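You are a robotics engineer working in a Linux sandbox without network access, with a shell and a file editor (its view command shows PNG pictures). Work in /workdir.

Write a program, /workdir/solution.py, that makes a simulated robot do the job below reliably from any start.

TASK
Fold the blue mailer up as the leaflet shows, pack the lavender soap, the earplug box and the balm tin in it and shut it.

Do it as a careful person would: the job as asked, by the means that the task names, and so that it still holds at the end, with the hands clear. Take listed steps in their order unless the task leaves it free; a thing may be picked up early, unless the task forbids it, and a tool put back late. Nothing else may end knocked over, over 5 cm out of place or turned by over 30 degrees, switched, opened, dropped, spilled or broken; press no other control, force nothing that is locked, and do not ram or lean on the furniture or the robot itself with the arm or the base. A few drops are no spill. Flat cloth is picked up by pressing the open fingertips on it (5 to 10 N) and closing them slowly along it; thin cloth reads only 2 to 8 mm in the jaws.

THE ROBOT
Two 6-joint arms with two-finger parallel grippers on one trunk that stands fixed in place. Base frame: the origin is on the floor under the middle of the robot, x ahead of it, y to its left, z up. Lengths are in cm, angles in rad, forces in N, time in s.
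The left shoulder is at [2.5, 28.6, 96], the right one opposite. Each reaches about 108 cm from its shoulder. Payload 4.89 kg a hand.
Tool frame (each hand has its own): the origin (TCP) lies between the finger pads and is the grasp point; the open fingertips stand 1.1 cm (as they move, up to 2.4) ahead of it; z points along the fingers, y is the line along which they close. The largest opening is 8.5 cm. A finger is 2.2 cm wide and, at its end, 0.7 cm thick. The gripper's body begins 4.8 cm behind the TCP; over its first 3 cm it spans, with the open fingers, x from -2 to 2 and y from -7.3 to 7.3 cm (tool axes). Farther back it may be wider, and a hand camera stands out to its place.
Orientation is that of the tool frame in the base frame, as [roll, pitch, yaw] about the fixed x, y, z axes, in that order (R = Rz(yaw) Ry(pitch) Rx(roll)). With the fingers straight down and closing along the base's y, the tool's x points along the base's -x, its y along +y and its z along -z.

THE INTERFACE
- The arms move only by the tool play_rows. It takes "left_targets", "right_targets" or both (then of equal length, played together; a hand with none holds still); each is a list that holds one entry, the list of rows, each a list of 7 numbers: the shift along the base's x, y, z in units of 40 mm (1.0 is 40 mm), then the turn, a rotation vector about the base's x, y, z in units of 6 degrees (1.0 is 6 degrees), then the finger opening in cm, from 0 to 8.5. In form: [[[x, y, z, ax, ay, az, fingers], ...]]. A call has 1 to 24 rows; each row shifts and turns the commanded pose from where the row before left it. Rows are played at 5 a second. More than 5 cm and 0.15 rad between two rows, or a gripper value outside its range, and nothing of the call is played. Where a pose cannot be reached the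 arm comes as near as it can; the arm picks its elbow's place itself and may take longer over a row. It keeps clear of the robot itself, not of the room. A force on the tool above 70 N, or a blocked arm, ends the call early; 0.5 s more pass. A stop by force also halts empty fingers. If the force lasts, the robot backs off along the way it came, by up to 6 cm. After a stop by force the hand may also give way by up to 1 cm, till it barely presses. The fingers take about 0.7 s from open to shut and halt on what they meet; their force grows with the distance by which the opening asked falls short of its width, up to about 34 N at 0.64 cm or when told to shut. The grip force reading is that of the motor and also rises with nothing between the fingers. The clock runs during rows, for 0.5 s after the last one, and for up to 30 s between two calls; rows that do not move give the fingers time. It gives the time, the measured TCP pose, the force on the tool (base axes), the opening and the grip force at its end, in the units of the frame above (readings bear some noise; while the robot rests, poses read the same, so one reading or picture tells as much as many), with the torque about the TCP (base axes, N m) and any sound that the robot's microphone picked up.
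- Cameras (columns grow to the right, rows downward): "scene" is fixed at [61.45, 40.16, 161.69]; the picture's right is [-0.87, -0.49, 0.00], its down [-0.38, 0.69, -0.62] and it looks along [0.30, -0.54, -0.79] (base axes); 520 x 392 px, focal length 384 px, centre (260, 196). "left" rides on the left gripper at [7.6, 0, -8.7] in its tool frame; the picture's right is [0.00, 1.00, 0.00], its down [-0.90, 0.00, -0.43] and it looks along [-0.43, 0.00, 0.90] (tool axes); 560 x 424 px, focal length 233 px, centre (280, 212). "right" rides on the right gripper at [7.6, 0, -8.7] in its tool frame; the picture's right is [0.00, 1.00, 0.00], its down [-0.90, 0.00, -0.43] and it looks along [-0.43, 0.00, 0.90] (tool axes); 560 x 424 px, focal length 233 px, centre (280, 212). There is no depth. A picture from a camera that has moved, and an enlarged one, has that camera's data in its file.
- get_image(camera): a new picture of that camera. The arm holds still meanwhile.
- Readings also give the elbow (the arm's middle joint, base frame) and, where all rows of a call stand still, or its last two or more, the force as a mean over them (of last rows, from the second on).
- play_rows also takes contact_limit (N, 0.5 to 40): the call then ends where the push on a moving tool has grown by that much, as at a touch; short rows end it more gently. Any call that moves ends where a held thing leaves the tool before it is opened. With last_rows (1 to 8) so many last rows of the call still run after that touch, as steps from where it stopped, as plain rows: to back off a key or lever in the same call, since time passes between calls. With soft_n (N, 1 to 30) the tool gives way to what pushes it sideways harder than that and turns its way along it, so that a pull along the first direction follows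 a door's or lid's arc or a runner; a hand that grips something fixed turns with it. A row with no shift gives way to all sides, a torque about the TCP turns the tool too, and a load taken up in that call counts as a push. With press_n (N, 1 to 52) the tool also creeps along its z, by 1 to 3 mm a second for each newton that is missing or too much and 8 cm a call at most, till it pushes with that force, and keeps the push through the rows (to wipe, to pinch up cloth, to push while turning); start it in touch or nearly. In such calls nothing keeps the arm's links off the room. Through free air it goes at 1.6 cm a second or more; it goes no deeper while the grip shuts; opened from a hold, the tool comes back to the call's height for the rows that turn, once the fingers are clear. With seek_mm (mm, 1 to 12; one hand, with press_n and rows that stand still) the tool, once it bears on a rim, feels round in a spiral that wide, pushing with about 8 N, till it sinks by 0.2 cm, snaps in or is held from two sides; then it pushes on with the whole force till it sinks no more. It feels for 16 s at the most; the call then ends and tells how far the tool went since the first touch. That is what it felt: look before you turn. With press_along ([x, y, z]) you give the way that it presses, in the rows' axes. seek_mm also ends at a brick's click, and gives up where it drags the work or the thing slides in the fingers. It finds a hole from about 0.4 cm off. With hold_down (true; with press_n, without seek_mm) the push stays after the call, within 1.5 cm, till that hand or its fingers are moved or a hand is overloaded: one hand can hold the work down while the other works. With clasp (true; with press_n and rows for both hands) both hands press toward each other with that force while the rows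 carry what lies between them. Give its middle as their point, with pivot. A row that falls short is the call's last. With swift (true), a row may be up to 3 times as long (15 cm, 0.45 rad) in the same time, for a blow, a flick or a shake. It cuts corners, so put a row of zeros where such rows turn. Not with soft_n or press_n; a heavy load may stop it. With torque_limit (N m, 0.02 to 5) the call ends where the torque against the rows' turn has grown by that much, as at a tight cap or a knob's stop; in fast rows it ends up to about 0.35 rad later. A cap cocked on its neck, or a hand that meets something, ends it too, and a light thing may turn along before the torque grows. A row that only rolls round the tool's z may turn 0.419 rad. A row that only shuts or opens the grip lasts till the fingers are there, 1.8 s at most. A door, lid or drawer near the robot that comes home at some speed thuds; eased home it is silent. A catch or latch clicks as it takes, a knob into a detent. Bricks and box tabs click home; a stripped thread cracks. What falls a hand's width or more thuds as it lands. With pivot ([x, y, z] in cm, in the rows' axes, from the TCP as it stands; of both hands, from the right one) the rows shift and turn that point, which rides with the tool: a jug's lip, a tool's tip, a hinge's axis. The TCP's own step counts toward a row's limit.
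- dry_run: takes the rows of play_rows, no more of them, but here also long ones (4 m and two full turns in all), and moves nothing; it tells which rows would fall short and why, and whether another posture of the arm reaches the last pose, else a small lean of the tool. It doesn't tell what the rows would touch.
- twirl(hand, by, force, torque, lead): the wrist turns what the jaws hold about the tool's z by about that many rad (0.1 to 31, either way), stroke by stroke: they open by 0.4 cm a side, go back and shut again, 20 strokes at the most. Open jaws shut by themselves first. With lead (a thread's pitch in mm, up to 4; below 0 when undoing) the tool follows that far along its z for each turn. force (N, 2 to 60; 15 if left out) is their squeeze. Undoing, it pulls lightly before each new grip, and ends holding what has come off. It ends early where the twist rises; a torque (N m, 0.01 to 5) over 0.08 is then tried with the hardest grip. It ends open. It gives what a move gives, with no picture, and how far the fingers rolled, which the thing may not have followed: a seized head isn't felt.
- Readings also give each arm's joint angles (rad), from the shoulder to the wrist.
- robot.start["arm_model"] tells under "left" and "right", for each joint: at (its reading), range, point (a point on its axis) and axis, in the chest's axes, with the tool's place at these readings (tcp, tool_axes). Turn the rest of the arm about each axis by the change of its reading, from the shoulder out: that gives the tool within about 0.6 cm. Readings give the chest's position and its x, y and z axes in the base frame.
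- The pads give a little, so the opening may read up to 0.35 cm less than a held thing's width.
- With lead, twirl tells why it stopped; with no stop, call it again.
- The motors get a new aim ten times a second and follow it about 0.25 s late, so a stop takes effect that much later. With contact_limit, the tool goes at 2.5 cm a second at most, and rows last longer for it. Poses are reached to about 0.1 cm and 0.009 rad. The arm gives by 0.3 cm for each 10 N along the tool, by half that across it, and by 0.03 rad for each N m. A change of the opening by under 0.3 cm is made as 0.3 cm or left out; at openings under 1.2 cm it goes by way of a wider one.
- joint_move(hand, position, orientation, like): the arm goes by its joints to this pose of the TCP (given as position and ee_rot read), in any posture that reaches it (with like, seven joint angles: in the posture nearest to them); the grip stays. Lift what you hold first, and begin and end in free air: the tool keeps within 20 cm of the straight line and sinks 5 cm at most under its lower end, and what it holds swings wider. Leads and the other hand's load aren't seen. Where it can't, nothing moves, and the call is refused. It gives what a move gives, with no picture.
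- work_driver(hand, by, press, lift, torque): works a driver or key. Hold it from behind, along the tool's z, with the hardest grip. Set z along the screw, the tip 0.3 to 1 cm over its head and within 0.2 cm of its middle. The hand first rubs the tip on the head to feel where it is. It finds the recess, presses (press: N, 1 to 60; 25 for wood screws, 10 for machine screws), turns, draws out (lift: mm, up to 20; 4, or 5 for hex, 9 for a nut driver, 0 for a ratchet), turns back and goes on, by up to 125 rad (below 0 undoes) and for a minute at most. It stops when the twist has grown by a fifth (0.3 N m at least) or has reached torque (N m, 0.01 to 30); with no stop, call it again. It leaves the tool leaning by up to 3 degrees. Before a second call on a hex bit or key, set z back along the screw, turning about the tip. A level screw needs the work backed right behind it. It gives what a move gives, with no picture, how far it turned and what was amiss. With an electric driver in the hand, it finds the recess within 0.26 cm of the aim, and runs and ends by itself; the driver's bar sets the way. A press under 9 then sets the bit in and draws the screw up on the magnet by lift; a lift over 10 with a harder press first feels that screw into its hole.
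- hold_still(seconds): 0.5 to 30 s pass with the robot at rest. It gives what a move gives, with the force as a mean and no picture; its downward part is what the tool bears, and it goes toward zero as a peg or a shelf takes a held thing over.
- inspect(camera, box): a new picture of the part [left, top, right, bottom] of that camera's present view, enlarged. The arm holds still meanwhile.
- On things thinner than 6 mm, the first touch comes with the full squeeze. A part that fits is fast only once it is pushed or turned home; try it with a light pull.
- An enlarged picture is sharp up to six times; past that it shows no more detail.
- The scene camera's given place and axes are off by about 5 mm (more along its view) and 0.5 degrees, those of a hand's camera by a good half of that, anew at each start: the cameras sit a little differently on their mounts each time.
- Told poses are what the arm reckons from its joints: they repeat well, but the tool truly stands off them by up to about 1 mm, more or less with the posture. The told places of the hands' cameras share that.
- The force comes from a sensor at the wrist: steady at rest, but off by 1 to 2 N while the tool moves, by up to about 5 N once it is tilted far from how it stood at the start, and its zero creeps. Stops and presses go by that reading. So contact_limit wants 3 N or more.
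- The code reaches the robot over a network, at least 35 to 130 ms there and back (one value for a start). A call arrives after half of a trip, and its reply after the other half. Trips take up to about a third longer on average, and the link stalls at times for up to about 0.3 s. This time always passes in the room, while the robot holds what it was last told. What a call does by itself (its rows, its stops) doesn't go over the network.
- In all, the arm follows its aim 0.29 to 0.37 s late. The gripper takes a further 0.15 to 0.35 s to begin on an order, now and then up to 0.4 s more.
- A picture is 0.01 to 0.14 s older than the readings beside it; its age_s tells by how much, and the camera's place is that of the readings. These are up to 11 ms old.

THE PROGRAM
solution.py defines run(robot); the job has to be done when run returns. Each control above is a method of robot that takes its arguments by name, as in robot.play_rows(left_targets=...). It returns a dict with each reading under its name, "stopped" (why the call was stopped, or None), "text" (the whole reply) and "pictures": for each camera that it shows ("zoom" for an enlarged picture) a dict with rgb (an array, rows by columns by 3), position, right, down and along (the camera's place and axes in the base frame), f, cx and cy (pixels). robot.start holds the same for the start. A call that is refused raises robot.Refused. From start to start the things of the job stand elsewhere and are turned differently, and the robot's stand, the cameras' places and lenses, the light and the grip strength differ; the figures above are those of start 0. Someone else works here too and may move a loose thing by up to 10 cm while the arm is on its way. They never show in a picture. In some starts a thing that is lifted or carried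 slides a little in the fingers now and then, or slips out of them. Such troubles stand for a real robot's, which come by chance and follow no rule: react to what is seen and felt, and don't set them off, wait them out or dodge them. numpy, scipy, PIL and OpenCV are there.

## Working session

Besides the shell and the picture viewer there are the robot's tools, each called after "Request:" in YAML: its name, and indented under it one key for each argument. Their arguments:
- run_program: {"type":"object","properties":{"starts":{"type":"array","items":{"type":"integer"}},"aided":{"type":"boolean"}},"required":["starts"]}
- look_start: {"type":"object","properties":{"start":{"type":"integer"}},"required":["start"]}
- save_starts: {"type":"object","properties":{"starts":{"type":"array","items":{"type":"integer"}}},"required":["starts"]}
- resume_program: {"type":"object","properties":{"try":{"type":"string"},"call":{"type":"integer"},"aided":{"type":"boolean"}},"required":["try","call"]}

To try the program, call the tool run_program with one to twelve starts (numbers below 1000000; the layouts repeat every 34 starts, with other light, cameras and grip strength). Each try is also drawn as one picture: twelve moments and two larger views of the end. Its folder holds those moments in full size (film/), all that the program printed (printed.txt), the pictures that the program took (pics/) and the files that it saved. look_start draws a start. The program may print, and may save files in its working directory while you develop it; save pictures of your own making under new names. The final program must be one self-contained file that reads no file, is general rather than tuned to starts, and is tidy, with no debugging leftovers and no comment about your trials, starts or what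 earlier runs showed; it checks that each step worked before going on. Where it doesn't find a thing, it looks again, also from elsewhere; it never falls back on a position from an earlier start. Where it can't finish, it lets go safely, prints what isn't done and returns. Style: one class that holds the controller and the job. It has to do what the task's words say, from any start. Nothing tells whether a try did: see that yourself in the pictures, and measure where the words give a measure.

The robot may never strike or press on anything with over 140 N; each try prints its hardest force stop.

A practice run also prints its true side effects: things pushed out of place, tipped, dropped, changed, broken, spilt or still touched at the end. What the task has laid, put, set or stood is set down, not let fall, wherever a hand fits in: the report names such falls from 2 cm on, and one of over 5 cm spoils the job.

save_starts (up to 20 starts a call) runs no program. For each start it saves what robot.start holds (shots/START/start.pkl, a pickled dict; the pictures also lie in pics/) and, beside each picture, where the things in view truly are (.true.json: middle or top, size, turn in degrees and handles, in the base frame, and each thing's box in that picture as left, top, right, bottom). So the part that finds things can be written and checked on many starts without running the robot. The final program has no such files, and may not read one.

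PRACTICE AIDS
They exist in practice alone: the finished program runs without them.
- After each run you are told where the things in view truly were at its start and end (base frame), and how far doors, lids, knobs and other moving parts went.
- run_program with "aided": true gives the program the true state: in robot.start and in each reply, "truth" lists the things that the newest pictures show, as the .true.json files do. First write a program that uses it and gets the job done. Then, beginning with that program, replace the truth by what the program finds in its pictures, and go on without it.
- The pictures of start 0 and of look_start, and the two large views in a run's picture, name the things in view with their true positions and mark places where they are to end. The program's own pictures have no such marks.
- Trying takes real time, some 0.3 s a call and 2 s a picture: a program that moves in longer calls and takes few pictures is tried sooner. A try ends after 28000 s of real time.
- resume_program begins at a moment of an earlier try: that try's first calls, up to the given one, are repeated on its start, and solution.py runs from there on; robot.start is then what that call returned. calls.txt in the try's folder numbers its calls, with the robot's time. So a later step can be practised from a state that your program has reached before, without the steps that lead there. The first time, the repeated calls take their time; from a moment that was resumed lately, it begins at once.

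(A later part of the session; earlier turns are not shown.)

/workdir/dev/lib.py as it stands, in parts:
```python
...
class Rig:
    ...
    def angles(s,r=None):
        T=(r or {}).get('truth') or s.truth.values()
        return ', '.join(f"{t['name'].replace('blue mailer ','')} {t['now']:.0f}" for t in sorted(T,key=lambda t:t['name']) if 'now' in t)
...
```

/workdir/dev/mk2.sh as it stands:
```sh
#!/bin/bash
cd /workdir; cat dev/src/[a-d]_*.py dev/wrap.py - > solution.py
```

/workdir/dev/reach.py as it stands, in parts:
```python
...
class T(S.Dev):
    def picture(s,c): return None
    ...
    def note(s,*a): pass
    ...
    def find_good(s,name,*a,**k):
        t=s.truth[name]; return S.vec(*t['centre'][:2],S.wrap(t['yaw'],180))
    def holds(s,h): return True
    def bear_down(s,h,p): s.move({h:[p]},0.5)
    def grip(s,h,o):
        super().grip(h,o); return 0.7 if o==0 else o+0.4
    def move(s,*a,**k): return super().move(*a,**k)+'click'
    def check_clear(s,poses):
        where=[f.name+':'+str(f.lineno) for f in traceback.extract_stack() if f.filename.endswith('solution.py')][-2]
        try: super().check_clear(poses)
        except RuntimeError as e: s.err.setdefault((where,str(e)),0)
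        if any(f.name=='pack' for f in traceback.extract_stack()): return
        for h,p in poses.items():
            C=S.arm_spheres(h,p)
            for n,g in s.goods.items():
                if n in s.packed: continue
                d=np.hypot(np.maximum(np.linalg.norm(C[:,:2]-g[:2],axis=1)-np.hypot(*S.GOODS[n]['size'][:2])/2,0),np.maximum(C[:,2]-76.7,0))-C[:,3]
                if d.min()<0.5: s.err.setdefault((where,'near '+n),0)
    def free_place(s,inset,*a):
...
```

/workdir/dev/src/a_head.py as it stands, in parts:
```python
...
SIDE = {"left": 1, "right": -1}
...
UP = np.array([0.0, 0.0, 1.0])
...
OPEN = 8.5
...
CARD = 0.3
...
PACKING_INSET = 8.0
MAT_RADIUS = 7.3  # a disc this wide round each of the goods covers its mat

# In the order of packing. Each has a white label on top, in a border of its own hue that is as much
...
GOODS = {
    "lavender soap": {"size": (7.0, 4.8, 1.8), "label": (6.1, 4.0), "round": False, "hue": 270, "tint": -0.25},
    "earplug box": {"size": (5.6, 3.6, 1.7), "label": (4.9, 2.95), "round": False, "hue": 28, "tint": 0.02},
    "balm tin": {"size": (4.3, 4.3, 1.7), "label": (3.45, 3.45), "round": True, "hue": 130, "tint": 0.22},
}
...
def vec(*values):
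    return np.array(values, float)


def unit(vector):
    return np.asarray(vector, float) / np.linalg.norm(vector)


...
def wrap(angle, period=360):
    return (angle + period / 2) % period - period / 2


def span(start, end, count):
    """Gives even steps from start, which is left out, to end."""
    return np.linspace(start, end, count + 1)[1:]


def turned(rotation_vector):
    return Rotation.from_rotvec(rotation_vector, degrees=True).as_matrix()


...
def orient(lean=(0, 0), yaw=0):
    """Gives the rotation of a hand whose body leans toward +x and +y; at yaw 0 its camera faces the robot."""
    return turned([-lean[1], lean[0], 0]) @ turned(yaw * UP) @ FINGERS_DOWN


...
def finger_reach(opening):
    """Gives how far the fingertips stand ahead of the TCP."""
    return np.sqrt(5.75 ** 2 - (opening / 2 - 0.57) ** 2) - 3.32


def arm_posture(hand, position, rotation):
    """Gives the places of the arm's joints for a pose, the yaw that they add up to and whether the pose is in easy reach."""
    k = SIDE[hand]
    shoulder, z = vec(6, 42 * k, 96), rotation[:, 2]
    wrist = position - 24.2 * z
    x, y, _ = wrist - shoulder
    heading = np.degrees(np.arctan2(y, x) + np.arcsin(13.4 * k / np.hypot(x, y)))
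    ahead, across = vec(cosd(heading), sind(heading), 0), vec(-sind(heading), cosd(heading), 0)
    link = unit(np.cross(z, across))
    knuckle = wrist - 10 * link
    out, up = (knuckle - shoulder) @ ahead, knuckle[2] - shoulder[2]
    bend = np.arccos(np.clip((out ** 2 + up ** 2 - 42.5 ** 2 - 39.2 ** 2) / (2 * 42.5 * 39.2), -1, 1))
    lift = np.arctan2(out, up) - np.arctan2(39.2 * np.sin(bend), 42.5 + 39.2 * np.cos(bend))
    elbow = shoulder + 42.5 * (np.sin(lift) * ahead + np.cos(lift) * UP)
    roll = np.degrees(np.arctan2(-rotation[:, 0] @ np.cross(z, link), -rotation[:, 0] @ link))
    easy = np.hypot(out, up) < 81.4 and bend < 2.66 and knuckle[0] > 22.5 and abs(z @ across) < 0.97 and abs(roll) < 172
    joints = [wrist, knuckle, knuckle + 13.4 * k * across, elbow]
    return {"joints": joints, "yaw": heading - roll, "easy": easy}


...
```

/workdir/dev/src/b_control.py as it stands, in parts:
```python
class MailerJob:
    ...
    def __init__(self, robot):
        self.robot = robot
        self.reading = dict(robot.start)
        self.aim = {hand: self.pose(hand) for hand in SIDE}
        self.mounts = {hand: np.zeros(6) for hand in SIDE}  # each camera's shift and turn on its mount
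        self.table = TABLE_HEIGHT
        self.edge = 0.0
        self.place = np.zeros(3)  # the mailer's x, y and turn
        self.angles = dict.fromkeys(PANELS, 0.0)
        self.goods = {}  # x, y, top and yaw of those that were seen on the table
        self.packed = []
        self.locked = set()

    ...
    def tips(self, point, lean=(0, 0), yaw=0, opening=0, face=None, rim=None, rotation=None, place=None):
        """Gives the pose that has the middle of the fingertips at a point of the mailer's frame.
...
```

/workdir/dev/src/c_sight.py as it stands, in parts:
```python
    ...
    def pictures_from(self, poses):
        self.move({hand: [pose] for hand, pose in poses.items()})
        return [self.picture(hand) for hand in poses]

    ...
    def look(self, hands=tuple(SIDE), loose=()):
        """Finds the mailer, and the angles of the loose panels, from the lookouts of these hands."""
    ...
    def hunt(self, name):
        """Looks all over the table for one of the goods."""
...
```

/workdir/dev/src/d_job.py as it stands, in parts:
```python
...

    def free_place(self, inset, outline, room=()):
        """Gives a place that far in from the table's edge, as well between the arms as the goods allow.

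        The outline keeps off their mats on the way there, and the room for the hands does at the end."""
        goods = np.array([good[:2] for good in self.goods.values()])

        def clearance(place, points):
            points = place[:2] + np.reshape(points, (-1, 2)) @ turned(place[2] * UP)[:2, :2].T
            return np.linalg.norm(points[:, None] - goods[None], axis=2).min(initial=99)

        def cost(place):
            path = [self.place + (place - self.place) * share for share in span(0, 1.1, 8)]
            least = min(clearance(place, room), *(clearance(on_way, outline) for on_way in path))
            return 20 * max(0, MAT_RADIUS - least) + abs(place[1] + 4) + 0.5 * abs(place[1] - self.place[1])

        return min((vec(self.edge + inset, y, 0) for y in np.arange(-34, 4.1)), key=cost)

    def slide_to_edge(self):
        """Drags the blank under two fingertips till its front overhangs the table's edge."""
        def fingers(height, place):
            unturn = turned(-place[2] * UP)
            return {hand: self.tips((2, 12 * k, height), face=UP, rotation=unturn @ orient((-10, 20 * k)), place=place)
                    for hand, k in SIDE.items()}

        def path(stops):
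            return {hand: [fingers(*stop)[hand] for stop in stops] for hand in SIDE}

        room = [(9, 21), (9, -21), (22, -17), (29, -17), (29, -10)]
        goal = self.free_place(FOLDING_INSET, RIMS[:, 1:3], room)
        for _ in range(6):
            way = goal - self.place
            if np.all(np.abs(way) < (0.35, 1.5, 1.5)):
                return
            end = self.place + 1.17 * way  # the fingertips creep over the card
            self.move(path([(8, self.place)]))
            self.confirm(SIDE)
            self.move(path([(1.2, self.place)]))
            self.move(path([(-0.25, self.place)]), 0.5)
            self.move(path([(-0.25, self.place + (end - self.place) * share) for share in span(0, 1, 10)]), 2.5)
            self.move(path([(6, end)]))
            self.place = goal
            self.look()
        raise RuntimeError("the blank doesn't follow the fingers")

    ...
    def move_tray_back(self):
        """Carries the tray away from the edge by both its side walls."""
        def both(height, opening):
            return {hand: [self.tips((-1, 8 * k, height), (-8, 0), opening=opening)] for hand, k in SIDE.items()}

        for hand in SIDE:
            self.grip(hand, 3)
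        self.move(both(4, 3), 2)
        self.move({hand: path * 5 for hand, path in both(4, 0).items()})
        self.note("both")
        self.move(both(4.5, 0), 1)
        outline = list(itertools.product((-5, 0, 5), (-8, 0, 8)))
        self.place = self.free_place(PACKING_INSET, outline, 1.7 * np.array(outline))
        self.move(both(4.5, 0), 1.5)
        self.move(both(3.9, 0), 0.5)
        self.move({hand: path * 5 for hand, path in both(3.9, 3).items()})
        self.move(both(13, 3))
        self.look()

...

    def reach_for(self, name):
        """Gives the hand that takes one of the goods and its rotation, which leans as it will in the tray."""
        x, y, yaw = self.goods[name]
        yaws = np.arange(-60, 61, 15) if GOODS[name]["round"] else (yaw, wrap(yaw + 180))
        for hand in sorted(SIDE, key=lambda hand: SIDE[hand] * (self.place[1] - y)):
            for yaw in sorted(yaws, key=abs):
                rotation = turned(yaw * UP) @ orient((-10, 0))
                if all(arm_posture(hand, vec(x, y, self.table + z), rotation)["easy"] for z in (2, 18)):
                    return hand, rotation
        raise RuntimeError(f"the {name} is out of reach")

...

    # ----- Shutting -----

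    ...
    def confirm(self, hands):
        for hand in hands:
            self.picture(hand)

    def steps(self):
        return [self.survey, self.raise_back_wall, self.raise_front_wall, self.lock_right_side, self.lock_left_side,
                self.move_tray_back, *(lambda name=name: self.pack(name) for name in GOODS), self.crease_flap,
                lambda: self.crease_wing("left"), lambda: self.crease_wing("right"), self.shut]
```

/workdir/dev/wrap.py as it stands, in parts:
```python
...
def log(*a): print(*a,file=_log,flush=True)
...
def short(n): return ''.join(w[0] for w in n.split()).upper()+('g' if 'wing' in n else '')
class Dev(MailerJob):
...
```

```bash
cd /workdir && python3 - <<'E'
import re
p='dev/src/a_head.py'; s=open(p).read()
s=s.replace('''MAT_RADIUS = 7.3  # a disc this wide round each of the goods covers its mat
''','''MAT = 10.0  # the side of a square under each of the goods that covers its mat
''')
s=s.replace('''def arm_posture(hand, position, rotation):''','''def box_gap(points, place, size):
    """Gives how near points come to a rectangle of that size at an x, y and yaw."""
    local = (points - place[:2]) @ turned(place[2] * UP)[:2, :2]
    return np.linalg.norm(np.maximum(np.abs(local) - vec(*size[:2]) / 2, 0), axis=1).min()


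def arm_posture(hand, position, rotation):''')
open(p,'w').write(s)

p='dev/src/d_job.py'; s=open(p).read()
a=s.index('    def free_place('); b=s.index('    def slide_to_edge')
s=s[:a]+'''    def free_place(self, inset, outline, room):
        """Gives a place that far in from the table's edge, as well between the arms as the goods allow.

        The outline keeps off their mats on the way there, and the room for the hands keeps off the goods."""
        def laid(points, place):
            return place[:2] + np.array(points) @ turned(place[2] * UP)[:2, :2].T

        def cost(place):
            swept = np.vstack([laid(outline, self.place + (place - self.place) * share) for share in span(0, 1.1, 8)])
            total = abs(place[1] + 4) + 0.5 * abs(place[1] - self.place[1]) + 3 * max(0, -22 - place[1])
            for name, good in self.goods.items():
                mat = np.linalg.norm(swept - good[:2], axis=1).min() - 0.67 * MAT if GOODS[name]["round"] else box_gap(
                    swept, good, (MAT, MAT))
                total += 8 * max(0, 1 - mat) + 30 * max(0, 1 - box_gap(laid(room, place), good, GOODS[name]["size"]))
            return total

        return min((vec(self.edge + inset, y, 0) for y in np.arange(-34, 4.1)), key=cost)

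'''+s[b:]
s=s.replace("room = [(9, 21), (9, -21), (22, -17), (29, -17), (29, -10)]","room = [*itertools.product((5, 8, 11), range(-24, 25, 2)), *itertools.product((24, 28), range(-15, 0, 2))]")
s=s.replace('''        outline = list(itertools.product((-5, 0, 5), (-8, 0, 8)))
        self.place = self.free_place(PACKING_INSET, outline, 1.7 * np.array(outline))''','''        outline = np.array(list(itertools.product(range(-5, 6, 2), range(-8, 9, 2))))
        self.place = self.free_place(PACKING_INSET, outline, 1.5 * outline)''')
a=s.index('    def reach_for('); b=s.index('    # ----- Shutting')
s=s[:a]+'''    def grasp_for(self, name):
        """Gives the hand that takes one of the goods, its yaw and lean, and the width between its fingers."""
        x, y, yaw = self.goods[name]
        length, width, _ = GOODS[name]["size"]
        ways = [(wrap(yaw + turn), length if turn % 180 else width) for turn in (0, 180, 90, 270)]
        if GOODS[name]["round"]:
            ways = [(turn, width) for turn in range(-60, 61, 15)]
        hands = sorted(SIDE, key=lambda hand: SIDE[hand] * (self.place[1] - y))
        ways.sort(key=lambda way: (way[1], abs(way[0])))
        for hand, lean, (yaw, across) in itertools.product(hands, (10, 15, 22), ways):
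            grasp = {"hand": hand, "yaw": yaw, "lean": lean, "width": across}
            if all(arm_posture(hand, *self.over_good(name, grasp, height, OPEN)[:2])["easy"] for height in (0, 4, 20)):
                return grasp
        raise RuntimeError(f"the {name} is out of reach")

    def over_good(self, name, grasp, height, opening):
        """Gives a grasp's pose with the fingertips at that height; higher up it draws back toward the arm."""
        x, y, _ = self.goods[name]
        back = 0.25 * max(0, height - 4) * unit((6 - x, 42 * SIDE[grasp["hand"]] - y, 0))
        rotation = turned(grasp["yaw"] * UP) @ orient((-grasp["lean"], 0))
        return self.tips(back + height * UP, opening=opening, rotation=rotation, place=(x, y, 0))

    def holds(self, hand):
        return self.reading[f"{hand}_grip_force"] > 8 and self.width(hand) > 3

    def approach(self, name):
        """Brings a hand close over one of the goods, following it if it has been moved; gives the grasp."""
        for _ in range(4):
            if name not in self.goods:
                self.hunt(name)
            grasp = self.grasp_for(name)
            hand = grasp["hand"]
            self.move({hand: [self.over_good(name, grasp, 20, OPEN)]})
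            for height in (15, 6):
                pose = self.over_good(name, grasp, height, min(OPEN, grasp["width"] + 2.4))
                seen = self.find_good(name, self.pictures_from({hand: pose}))
                self.note(f"{name} seen {seen}")
                change = None if seen is None else wrap(seen - self.goods[name], 180) * (1, 1, not GOODS[name]["round"])
                if seen is None or np.any(np.abs(change) > (1.5, 1.5, 12)):
                    break
                self.goods[name], grasp["yaw"] = seen, grasp["yaw"] + change[2]
            else:
                return grasp
            self.move({hand: [self.over_good(name, grasp, 20, OPEN)]})
            if seen is None:
                del self.goods[name]
            else:
                self.goods[name] = seen
        raise RuntimeError(f"the {name} doesn't stay in view")

    def pick(self, name):
        """Feels for what one of the goods lies on, grips it just over that and lifts it; gives the grasp."""
        grasp = self.approach(name)
        hand, width = grasp["hand"], grasp["width"]
        wide = min(OPEN, width + 2.4)
        self.move({hand: [self.over_good(name, grasp, 3.4, wide)]}, 2)
        self.move({hand: [self.over_good(name, grasp, -0.4, wide)]}, 0.35, touch=4)
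        position, rotation, _ = self.pose(hand)
        ground = (position + rotation[:, 2] * finger_reach(wide))[2] - self.table
        self.note(f"ground {ground:.2f}")
        if ground > 1.7:
            raise RuntimeError(f"a finger met something beside the {name}")
        self.move({hand: [(*self.over_good(name, grasp, ground + 0.4, width)[:2], wide)]}, 1)
        if abs(self.grip(hand, width - 0.4) - width) > 0.45 or not self.holds(hand):
            raise RuntimeError(f"the {name} isn't between the fingers")
        self.note("gripped")
        self.move({hand: [(*self.over_good(name, grasp, 4, width)[:2], width - 0.4)]}, 2)
        return grasp

    def in_tray(self, name, hand):
        """Looks down into the tray and tells whether one of the goods lies there."""
        self.move({hand: [self.tips((-3, SIDE[hand] * 20, 20), (-5, 0), opening=OPEN)]})
        pictures = self.pictures_from({hand: self.tips((-2, 0, 19), (-5, 0), opening=OPEN)})
        self.move({hand: [self.tips((-3, SIDE[hand] * 20, 20), (-5, 0), opening=OPEN)]})
        for top in (self.stack + GOODS[name]["size"][2], 2.1):
            seen = self.find_good(name, pictures, top)
            self.note(f"in tray {seen}")
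            if seen is not None and box_gap(seen[None, :2], self.place, (8, 13)) == 0:
                return True
        return False

    def pack(self, name):
        """Lays one of the goods in the middle of the tray, on those before it: the hand fits in nowhere else."""
        if name not in self.goods and self.in_tray(name, "left"):
            return
        grasp = self.pick(name)
        hand, width, height = grasp["hand"], grasp["width"], GOODS[name]["size"][2]
        shift = np.zeros(3)

        def inside(z, opening=width - 0.4, u=0.3, v=0):
            return (*self.tips(shift + (u, SIDE[hand] * v, z), (-min(grasp["lean"], 15), 0), opening=width)[:2], opening)

        def carry(path, step):
            if self.holds(hand):
                self.move({hand: path}, step)
            if not self.holds(hand):
                raise RuntimeError(f"the {name} has slipped out")

        u = np.clip(self.goods.pop(name)[0] - self.place[0], -3, 12)
        carry([inside(6, u=u, v=23), inside(8, u=-3, v=19), inside(11, u=-2, v=14), inside(11, u=-1)], 3)
        self.confirm([hand])
        held = self.find_good(name, [self.picture(hand)], 11 + height - 0.5)
        self.note(f"held {held} at {self.tips((-1, 0, 0))[0]}")
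        carry([inside(9.5), inside(self.stack + 2)], 2.5)
        self.move({hand: [inside(self.stack - 0.6)]}, 0.25, touch=3)
        self.note("down")
        self.grip(hand, width + 0.7)
        self.move({hand: [inside(9.5, width + 0.7), inside(14, width + 0.7, u=-1)]}, 3)
        if not self.in_tray(name, hand):
            raise RuntimeError(f"the {name} isn't in the tray")
        self.stack += height
        self.look()

'''+s[b:]
open(p,'w').write(s)

p='dev/src/b_control.py'; s=open(p).read()
s=s.replace('''        self.packed = []
''','''        self.stack = CARD  # the height to which the tray is filled
''')
open(p,'w').write(s)

p='dev/reach.py'; s=open(p).read()
s=s.replace("                if n in s.packed: continue\n","")
s=s.replace("    def holds(s,h): return True\n","    def holds(s,h): return True\n    def grasp_for(s,n):\n        g=super().grasp_for(n); s.info+=' %s%d/%d/%.0f'%(g['hand'][0],g['yaw'],g['lean'],g['width']); return g\n    def in_tray(s,n,h): super().in_tray(n,h); return True\n")
s=s.replace("d=np.hypot(np.maximum(np.linalg.norm(C[:,:2]-g[:2],axis=1)-np.hypot(*S.GOODS[n]['size'][:2])/2,0),np.maximum(C[:,2]-76.7,0))-C[:,3]","d=np.hypot([S.box_gap(c[None,:2],g,S.GOODS[n]['size']) for c in C[:17]],np.maximum(C[:17,2]-76.7,0))-C[:17,3] if np.linalg.norm(p[0][:2]-g[:2])<25 and p[0][2]<86 else np.ones(1)")
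s=s.replace("if d.min()<0.5","if d.min()<0.3")
open(p,'w').write(s)
E
dev/mk2.sh <<'E'
E
(python3 dev/reach.py $(seq 0 16) > /tmp/r1.txt 2>&1 &) ; timeout 550 python3 dev/reach.py $(seq 17 33) > /tmp/r2.txt 2>&1; sleep 5; cat /tmp/r1.txt /tmp/r2.txt
```

```text
0 62 start [ 73.2 -20.7  31. ] goal [ 65.1 -19.    0. ] clear 11.8 -> 7.8 pack -4 l-72/10/5 l-72/10/4 r0/10/4 t=477 []
1 57 start [71.5 -6.  -8. ] goal [60.1 -4.   0. ] clear 8.0 -> 8.3 pack -4 l-84/10/5 l-84/10/4 r0/10/4 t=478 []
2 57 start [ 72.2 -11.5   6. ] goal [60.1 -4.   0. ] clear 8.1 -> 9.0 pack -4 l-26/10/5 l-26/10/4 r0/10/4 t=471 []
3 57 start [74.8 -8.2 15. ] goal [ 60.1 -13.    0. ] clear 5.8 -> 5.9 pack -4 l-73/10/5 l-73/10/4 r0/10/4 t=476 []
4 57 start [73.1 -2.4  9. ] goal [60.1 -4.   0. ] clear 7.1 -> 7.8 pack -4 l64/10/5 l64/10/4 r0/10/4 t=469 []
5 57 start [72.2 -3.7 22. ] goal [60.1 -4.   0. ] clear 10.7 -> 10.9 pack -4 l26/10/5 l26/10/4 r0/10/4 t=468 []
6 57 start [ 74.3   1.9 -34. ] goal [60.1 -4.   0. ] clear 8.5 -> 5.4 pack -4 l84/10/5 l84/10/4 r0/10/4 t=471 []
7 62 start [ 72.3 -20.1  25. ] goal [ 65.1 -11.    0. ] clear 6.1 -> 6.2 pack -4 l14/10/5 l14/15/4 r0/10/4 t=471 []
8 62 start [ 71.5 -20.1  11. ] goal [ 65.1 -16.    0. ] clear 9.4 -> 7.9 pack -4 l-37/10/5 l-37/10/4 r0/10/4 t=474 []
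9 62 start [ 75.1 -15.3  12. ] goal [ 65.1 -14.    0. ] clear 7.4 -> 7.4 pack -4 l88/10/5 l88/10/4 r0/10/4 t=473 []
10 57 start [ 75.1 -12.1 -44. ] goal [ 60.1 -15.    0. ] clear 13.2 -> 6.4 pack -4 l-4/10/5 l-4/10/4 r0/10/4 t=472 []
11 57 start [ 72.5 -37.4  49. ] goal [ 60.1 -19.    0. ] clear 7.7 -> 1.0 pack -21 l-17/10/5 l-17/10/4 r0/10/4 t=473 ['fold_ears:739 near lavender soap']
12 62 start [ 74.  -15.3  30. ] goal [ 65.1 -12.    0. ] clear 7.3 -> 7.6 pack -4 l-45/10/5 l-45/10/4 r0/10/4 t=474 []
13 57 start [ 73.4   0.  -23. ] goal [60.1 -4.   0. ] clear 5.8 -> 5.9 pack -4 l78/10/5 l78/10/4 r0/10/4 t=470 []
14 57 start [71. -6. -3.] goal [60.1 -4.   0. ] clear 10.0 -> 10.7 pack -4 l-24/10/5 l-24/10/4 r0/10/4 t=471 []
15 62 start [ 76.1 -18.8 -40. ] goal [ 65.1 -17.    0. ] clear 9.5 -> 6.8 pack -4 l-24/10/5 l-24/10/4 r0/10/4 t=472 []
16 62 start [ 74.2 -20.5 -35. ] goal [ 65.1 -16.    0. ] clear 7.9 -> 7.9 pack -4 l19/10/5 l19/10/4 r0/10/4 t=471 []
17 57 start [74.7 -5.5 16. ] goal [60.1 -4.   0. ] clear 10.7 -> 11.3 pack -4 l86/10/5 l86/10/4 r0/10/4 t=472 []
18 57 start [70.  -8.3 -1. ] goal [60.1 -4.   0. ] clear 6.0 -> 5.8 pack -4 l15/10/5 l15/10/4 r0/10/4 t=469 []
19 57 start [ 72.9  -3.  -15. ] goal [60.1 -4.   0. ] clear 7.6 -> 8.0 pack -4 l51/10/5 l51/10/4 r0/10/4 t=469 []
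20 57 start [73.8 -1.8  2. ] goal [60.1 -4.   0. ] clear 6.4 -> 6.6 pack -4 l-73/10/5 l-73/10/4 r0/10/4 t=475 []
21 62 start [ 72.4 -20.4  12. ] goal [65.1 -9.   0. ] clear 9.4 -> 8.7 pack -4 l-60/10/5 l-60/10/4 r0/10/4 t=475 []
22 62 start [ 73.7 -18.7   8. ] goal [65.1 -9.   0. ] clear 9.0 -> 6.2 pack -4 l-72/10/5 l-72/10/4 r0/10/4 t=477 []
23 62 start [ 75.9 -14.5 -25. ] goal [ 65.1 -17.    0. ] clear 8.7 -> 1.6 pack -6 l-10/10/5 l-10/10/4 r0/10/4 t=470 []
24 62 start [ 73.  -18.8  15. ] goal [ 65.1 -11.    0. ] clear 12.3 -> 9.0 pack -4 l-41/10/5 l-41/10/4 r0/10/4 t=474 []
25 57 start [74.  -4.5  6. ] goal [60.1 -4.   0. ] clear 8.2 -> 7.4 pack -4 l-16/10/5 l-16/10/4 r0/10/4 t=471 []
26 62 start [ 74.5 -19.3 -18. ] goal [65.1 -6.   0. ] clear 13.1 -> 7.7 pack -4 l71/10/5 l71/10/4 r0/10/4 t=471 []
27 57 start [74.  -5.6  1. ] goal [60.1 -4.   0. ] clear 8.7 -> 7.3 pack -4 l-8/10/5 l-8/10/4 r0/10/4 t=470 []
28 57 start [ 75.6  -5.3 -28. ] goal [60.1 -4.   0. ] clear 9.4 -> 9.2 pack -4 l72/10/5 l72/10/4 r0/10/4 t=470 []
29 57 start [ 70.  -35.2 -21. ] goal [ 60.1 -16.    0. ] clear 6.6 -> 0.9 pack -4 r-30/10/5 l-30/10/4 r0/10/4 t=477 []
30 57 start [ 75.1  -6.1 -22. ] goal [60.1 -4.   0. ] clear 8.8 -> 7.9 pack -4 l-4/10/5 l-4/10/4 r0/10/4 t=470 []
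31 57 start [74.3  1.3 18. ] goal [60.1 -4.   0. ] clear 7.2 -> 8.0 pack -4 l-85/10/5 l-85/10/4 r0/10/4 t=479 []
32 62 start [ 71.5 -18.6  -4. ] goal [ 65.1 -13.    0. ] clear 8.7 -> 7.6 pack -4 l-63/10/5 l-63/10/4 r0/10/4 t=476 []
33 62 start [ 74.3 -21.5  14. ] goal [65.1 -9.   0. ] clear 11.2 -> 6.3 pack -4 l-19/10/7 l71/10/4 r0/10/4 t=472 []
```

```bash
cd /workdir && python3 - <<'E'
p='dev/src/a_head.py'; s=open(p).read()
s=s.replace('''    """Gives how near points come to a rectangle of that size at an x, y and yaw."""
    local = (points - place[:2]) @ turned(place[2] * UP)[:2, :2]
    return np.linalg.norm(np.maximum(np.abs(local) - vec(*size[:2]) / 2, 0), axis=1).min()''','''    """Gives how near points come to a rectangle of that size at an x, y and yaw; below 0 if within it."""
    beyond = np.abs((points - place[:2]) @ turned(place[2] * UP)[:2, :2]) - vec(*size[:2]) / 2
    return np.min(np.linalg.norm(np.maximum(beyond, 0), axis=1) + np.minimum(beyond.max(axis=1), 0))''')
open(p,'w').write(s)
p='dev/src/d_job.py'; s=open(p).read()
s=s.replace("self.place, (8, 13)) == 0","self.place, (8, 13)) < 0")
open(p,'w').write(s)
E
cat >> dev/wrap.py <<'E'
    def go(s,first=0,last=99):
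        import traceback
        try:
            for i,step in enumerate(s.steps()):
                if first<=i<=last:
                    log(f'== step {i} {getattr(step,"__name__","")} #{s.n}'); step(); s.note('done')
        except Exception as e:
            log(traceback.format_exc()[-900:]); s.note('FAILED')
            for c in ('scene','left','right'): s.picture(c)
    def look(s,*a,**k):
        super().look(*a,**k); s.note('look '+' '.join(f'{short(n)}={v:.0f}' for n,v in s.angles.items() if abs(v)>2.5))
    def fit(s,*a,**k):
        r=super().fit(*a,**k); log('   share %.2f'%r); return r
E
dev/mk2.sh <<'E'
def run(robot): Dev(robot).go()
E
```

```text
(no output)
```

Request:
run_program:
  starts: [4,21]
  aided: true

```text
start 4: the program ran to its end; ended at 456 s after 224 calls; force stops 0; side effects: post right side is still touched; post right inner is still touched; picture: runs/032_start4/film.png
truly, at the start (base frame, cm): blue mailer middle [73.1, -2.4, 74.1], turned -81.0 degrees; lavender soap middle [77.5, 28.1, 75.8], turned 64.0 degrees; blue mailer inside top [73.5, -2.4, 74.3], turned -81.0 degrees; earplug box middle [69.7, 32.0, 75.7], turned 64.0 degrees; balm tin middle [86.1, -35.5, 75.7], turned -44.0 degrees; blue mailer right front ear middle [66.0, -14.0, 74.1], turned to -0.0 degrees (shut 90.0, open 0.0); blue mailer right wall top middle [75.7, -18.6, 74.1], turned to 0.0 degrees (shut 90.0, open 0.0); blue mailer right outer wall middle [75.0, -14.5, 74.1], turned to -0.0 degrees (shut 90.0, open 0.0); blue mailer left inner wall middle [69.8, 17.8, 74.2], turned to -0.0 degrees (shut 90.0, open 0.0); blue mailer front wall middle [64.2, -3.9, 74.1], turned to 0.0 degrees (shut 90.0, open 0.0);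 blue mailer right inner wall middle [76.4, -22.7, 74.1], turned to 0.0 degrees (shut 90.0, open 0.0); long cork mat middle [73.8, 30.0, 74.4], turned 154.0 degrees; blue mailer left wall top middle [70.4, 13.7, 74.2], turned to 0.0 degrees (shut 90.0, open 0.0); blue mailer left front ear middle [62.7, 6.3, 74.1], turned to -0.0 degrees (shut 90.0, open 0.0); blue mailer left outer wall middle [71.1, 9.6, 74.2], turned to 0.0 degrees (shut 90.0, open 0.0); blue mailer right back ear middle [83.5, -11.2, 74.1], turned to -0.0 degrees (shut 90.0, open 0.0)
truly, at the end (base frame, cm): blue mailer middle [65.1, -3.7, 74.2], turned -91.0 degrees; lavender soap middle [65.2, -3.6, 75.2], turned -1.0 degrees; blue mailer inside top [65.5, -3.7, 74.3], turned -91.0 degrees; earplug box middle [65.3, -3.6, 76.9], turned -1.0 degrees; balm tin middle [65.3, -3.8, 78.6], turned -45.0 degrees; blue mailer right wall top middle [65.0, -11.7, 81.8], turned to 92.0 degrees (shut 90.0, open 0.0); blue mailer right front ear middle [62.2, -11.7, 77.8], turned to 89.5 degrees (shut 90.0, open 0.0); blue mailer right inner wall middle [65.0, -11.4, 78.1], turned to 88.3 degrees (shut 90.0, open 0.0); blue mailer right outer wall middle [65.0, -12.0, 78.0], turned to 90.0 degrees (shut 90.0, open 0.0); blue mailer front wall middle [60.0, -3.7, 78.0], turned to 90.2 degrees (shut 90.0, open 0.0); blue mailer right lid wing middle [70.3, -13.8, 86.7], turned to 0.0 degrees (shut 90.0, open 0.0); blue mailer back wall middle [70.3, -3.8, 78.0], turned to 89.7 degrees (shut 90.0, open 0.0); blue mailer lid middle [70.5, -3.8, 86.8], turned to -1.3 degrees (shut 90.0, open 0.0); blue mailer tuck flap middle [67.3, -3.7, 93.0], turned to 72.4 degrees (shut 90.0, open 0.0); blue mailer left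 wall top middle [65.2, 4.3, 81.9], turned to 88.5 degrees (shut 90.0, open 0.0); blue mailer left inner wall middle [65.2, 3.9, 78.1], turned to 90.9 degrees (shut 90.0, open 0.0)
truly, parts that move: blue mailer right front ear turns from 90 (shut) to 0 (open) degrees: -0 at the start, -3.5 to 172 on the way, 89.5 at the end; blue mailer right wall top turns from 90 (shut) to 0 (open) degrees: 0 at the start, 0 to 97.5 on the way, 92 at the end; blue mailer right outer wall turns from 90 (shut) to 0 (open) degrees: -0 at the start, -0 to 90.5 on the way, 90 at the end; blue mailer left inner wall turns from 90 (shut) to 0 (open) degrees: -0 at the start, -0 to 99.8 on the way, 90.9 at the end; blue mailer front wall turns from 90 (shut) to 0 (open) degrees: 0 at the start, -6.7 to 136.5 on the way, 90.2 at the end; blue mailer right inner wall turns from 90 (shut) to 0 (open) degrees: 0 at the start, 0 to 99.9 on the way, 88.3 at the end; blue mailer left wall top turns from 90 (shut) to 0 (open) degrees: 0 at the start, 0 to 99.3 on the way, 88.5 at the end; blue mailer left front ear turns from 90 (shut) to 0 (open) degrees: -0 at the start, -3.5 to 163.4 on the way, 89.6 at the end

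start 21: the program ran to its end; ended at 456 s after 214 calls; force stops 0; side effects: post right side is still touched; post right inner is still touched; picture: runs/032_start21/film.png
truly, at the start (base frame, cm): blue mailer middle [72.4, -20.4, 74.1], turned -78.0 degrees; lavender soap middle [92.8, 18.7, 75.8], turned 120.0 degrees; blue mailer inside top [72.8, -20.3, 74.3], turned -78.0 degrees; earplug box middle [85.2, 14.4, 75.7], turned 120.0 degrees; balm tin middle [80.0, -53.2, 75.7], turned -45.0 degrees; blue mailer right inner wall middle [76.5, -40.4, 74.1], turned to 0.0 degrees (shut 90.0, open 0.0); blue mailer right wall top middle [75.7, -36.4, 74.1], turned to 0.0 degrees (shut 90.0, open 0.0); blue mailer right front ear middle [65.8, -32.2, 74.1], turned to -0.0 degrees (shut 90.0, open 0.0); blue mailer right outer wall middle [74.9, -32.3, 74.1], turned to -0.0 degrees (shut 90.0, open 0.0); small cork mat middle [80.0, -53.2, 74.4], turned 45.0 degrees; blue mailer front wall middle [63.6, -22.2, 74.1], turned to -0.0 degrees (shut 90.0, open 0.0); blue mailer right back ear middle [83.1, -28.6, 74.1], turned to -0.0 degrees (shut 90.0, open 0.0); blue mailer left inner wall middle [68.2, -0.3, 74.2], turned to -0.0 degrees (shut 90.0, open 0.0); blue mailer left wall top middle [69.0, -4.3, 74.2], turned to 0.0 degrees (shut 90.0, open 0.0); blue mailer back wall middle [81.2, -18.5, 74.1], turned to -0.0 degrees (shut 90.0, open 0.0); blue mailer right lid wing middle [91.7, -26.6, 74.1], turned to 0.0 degrees (shut 90.0, open 0.0)
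truly, at the end (base frame, cm): blue mailer middle [70.1, -4.0, 74.2], turned -91.0 degrees; lavender soap middle [70.3, -4.1, 75.2], turned 179.0 degrees; blue mailer inside top [70.5, -4.0, 74.3], turned -91.0 degrees; earplug box middle [70.3, -4.0, 77.0], turned 179.0 degrees; balm tin middle [70.6, -4.0, 78.7], turned -46.0 degrees; blue mailer right wall top middle [70.0, -12.0, 81.8], turned to 92.3 degrees (shut 90.0, open 0.0); blue mailer right front ear middle [67.2, -12.0, 77.8], turned to 89.5 degrees (shut 90.0, open 0.0); blue mailer right inner wall middle [70.0, -11.7, 78.1], turned to 88.1 degrees (shut 90.0, open 0.0); blue mailer right outer wall middle [70.0, -12.4, 78.0], turned to 90.0 degrees (shut 90.0, open 0.0); blue mailer front wall middle [65.0, -4.0, 78.0], turned to 90.3 degrees (shut 90.0, open 0.0); blue mailer right lid wing middle [75.3, -14.2, 86.7], turned to 0.0 degrees (shut 90.0, open 0.0); blue mailer back wall middle [75.3, -4.1, 78.0], turned to 89.9 degrees (shut 90.0, open 0.0); blue mailer lid middle [75.4, -4.1, 86.8], turned to -1.3 degrees (shut 90.0, open 0.0); blue mailer tuck flap middle [72.3, -4.1, 93.0], turned to 71.0 degrees (shut 90.0, open 0.0); blue mailer left wall top middle [70.3, 4.0, 81.9], turned to 87.3 degrees (shut 90.0, open 0.0); blue mailer left inner wall middle [70.3, 3.6, 78.1], turned to 92.1 degrees (shut 90.0, open 0.0)
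truly, parts that move: blue mailer right inner wall turns from 90 (shut) to 0 (open) degrees: 0 at the start, 0 to 88.8 on the way, 88.1 at the end; blue mailer right wall top turns from 90 (shut) to 0 (open) degrees: 0 at the start, 0 to 98.5 on the way, 92.3 at the end; blue mailer right front ear turns from 90 (shut) to 0 (open) degrees: -0 at the start, -3.5 to 171.2 on the way, 89.5 at the end; blue mailer right outer wall turns from 90 (shut) to 0 (open) degrees: -0 at the start, -0 to 90.5 on the way, 90 at the end; blue mailer front wall turns from 90 (shut) to 0 (open) degrees: -0 at the start, -6.4 to 136.5 on the way, 90.3 at the end; blue mailer right back ear turns from 90 (shut) to 0 (open) degrees: -0 at the start, -0.9 to 172 on the way, 89.5 at the end; blue mailer left inner wall turns from 90 (shut) to 0 (open) degrees: -0 at the start, -0 to 102.9 on the way, 92.1 at the end; blue mailer left wall top turns from 90 (shut) to 0 (open) degrees: 0 at the start, 0 to 99.4 on the way, 87.3 at the end
```

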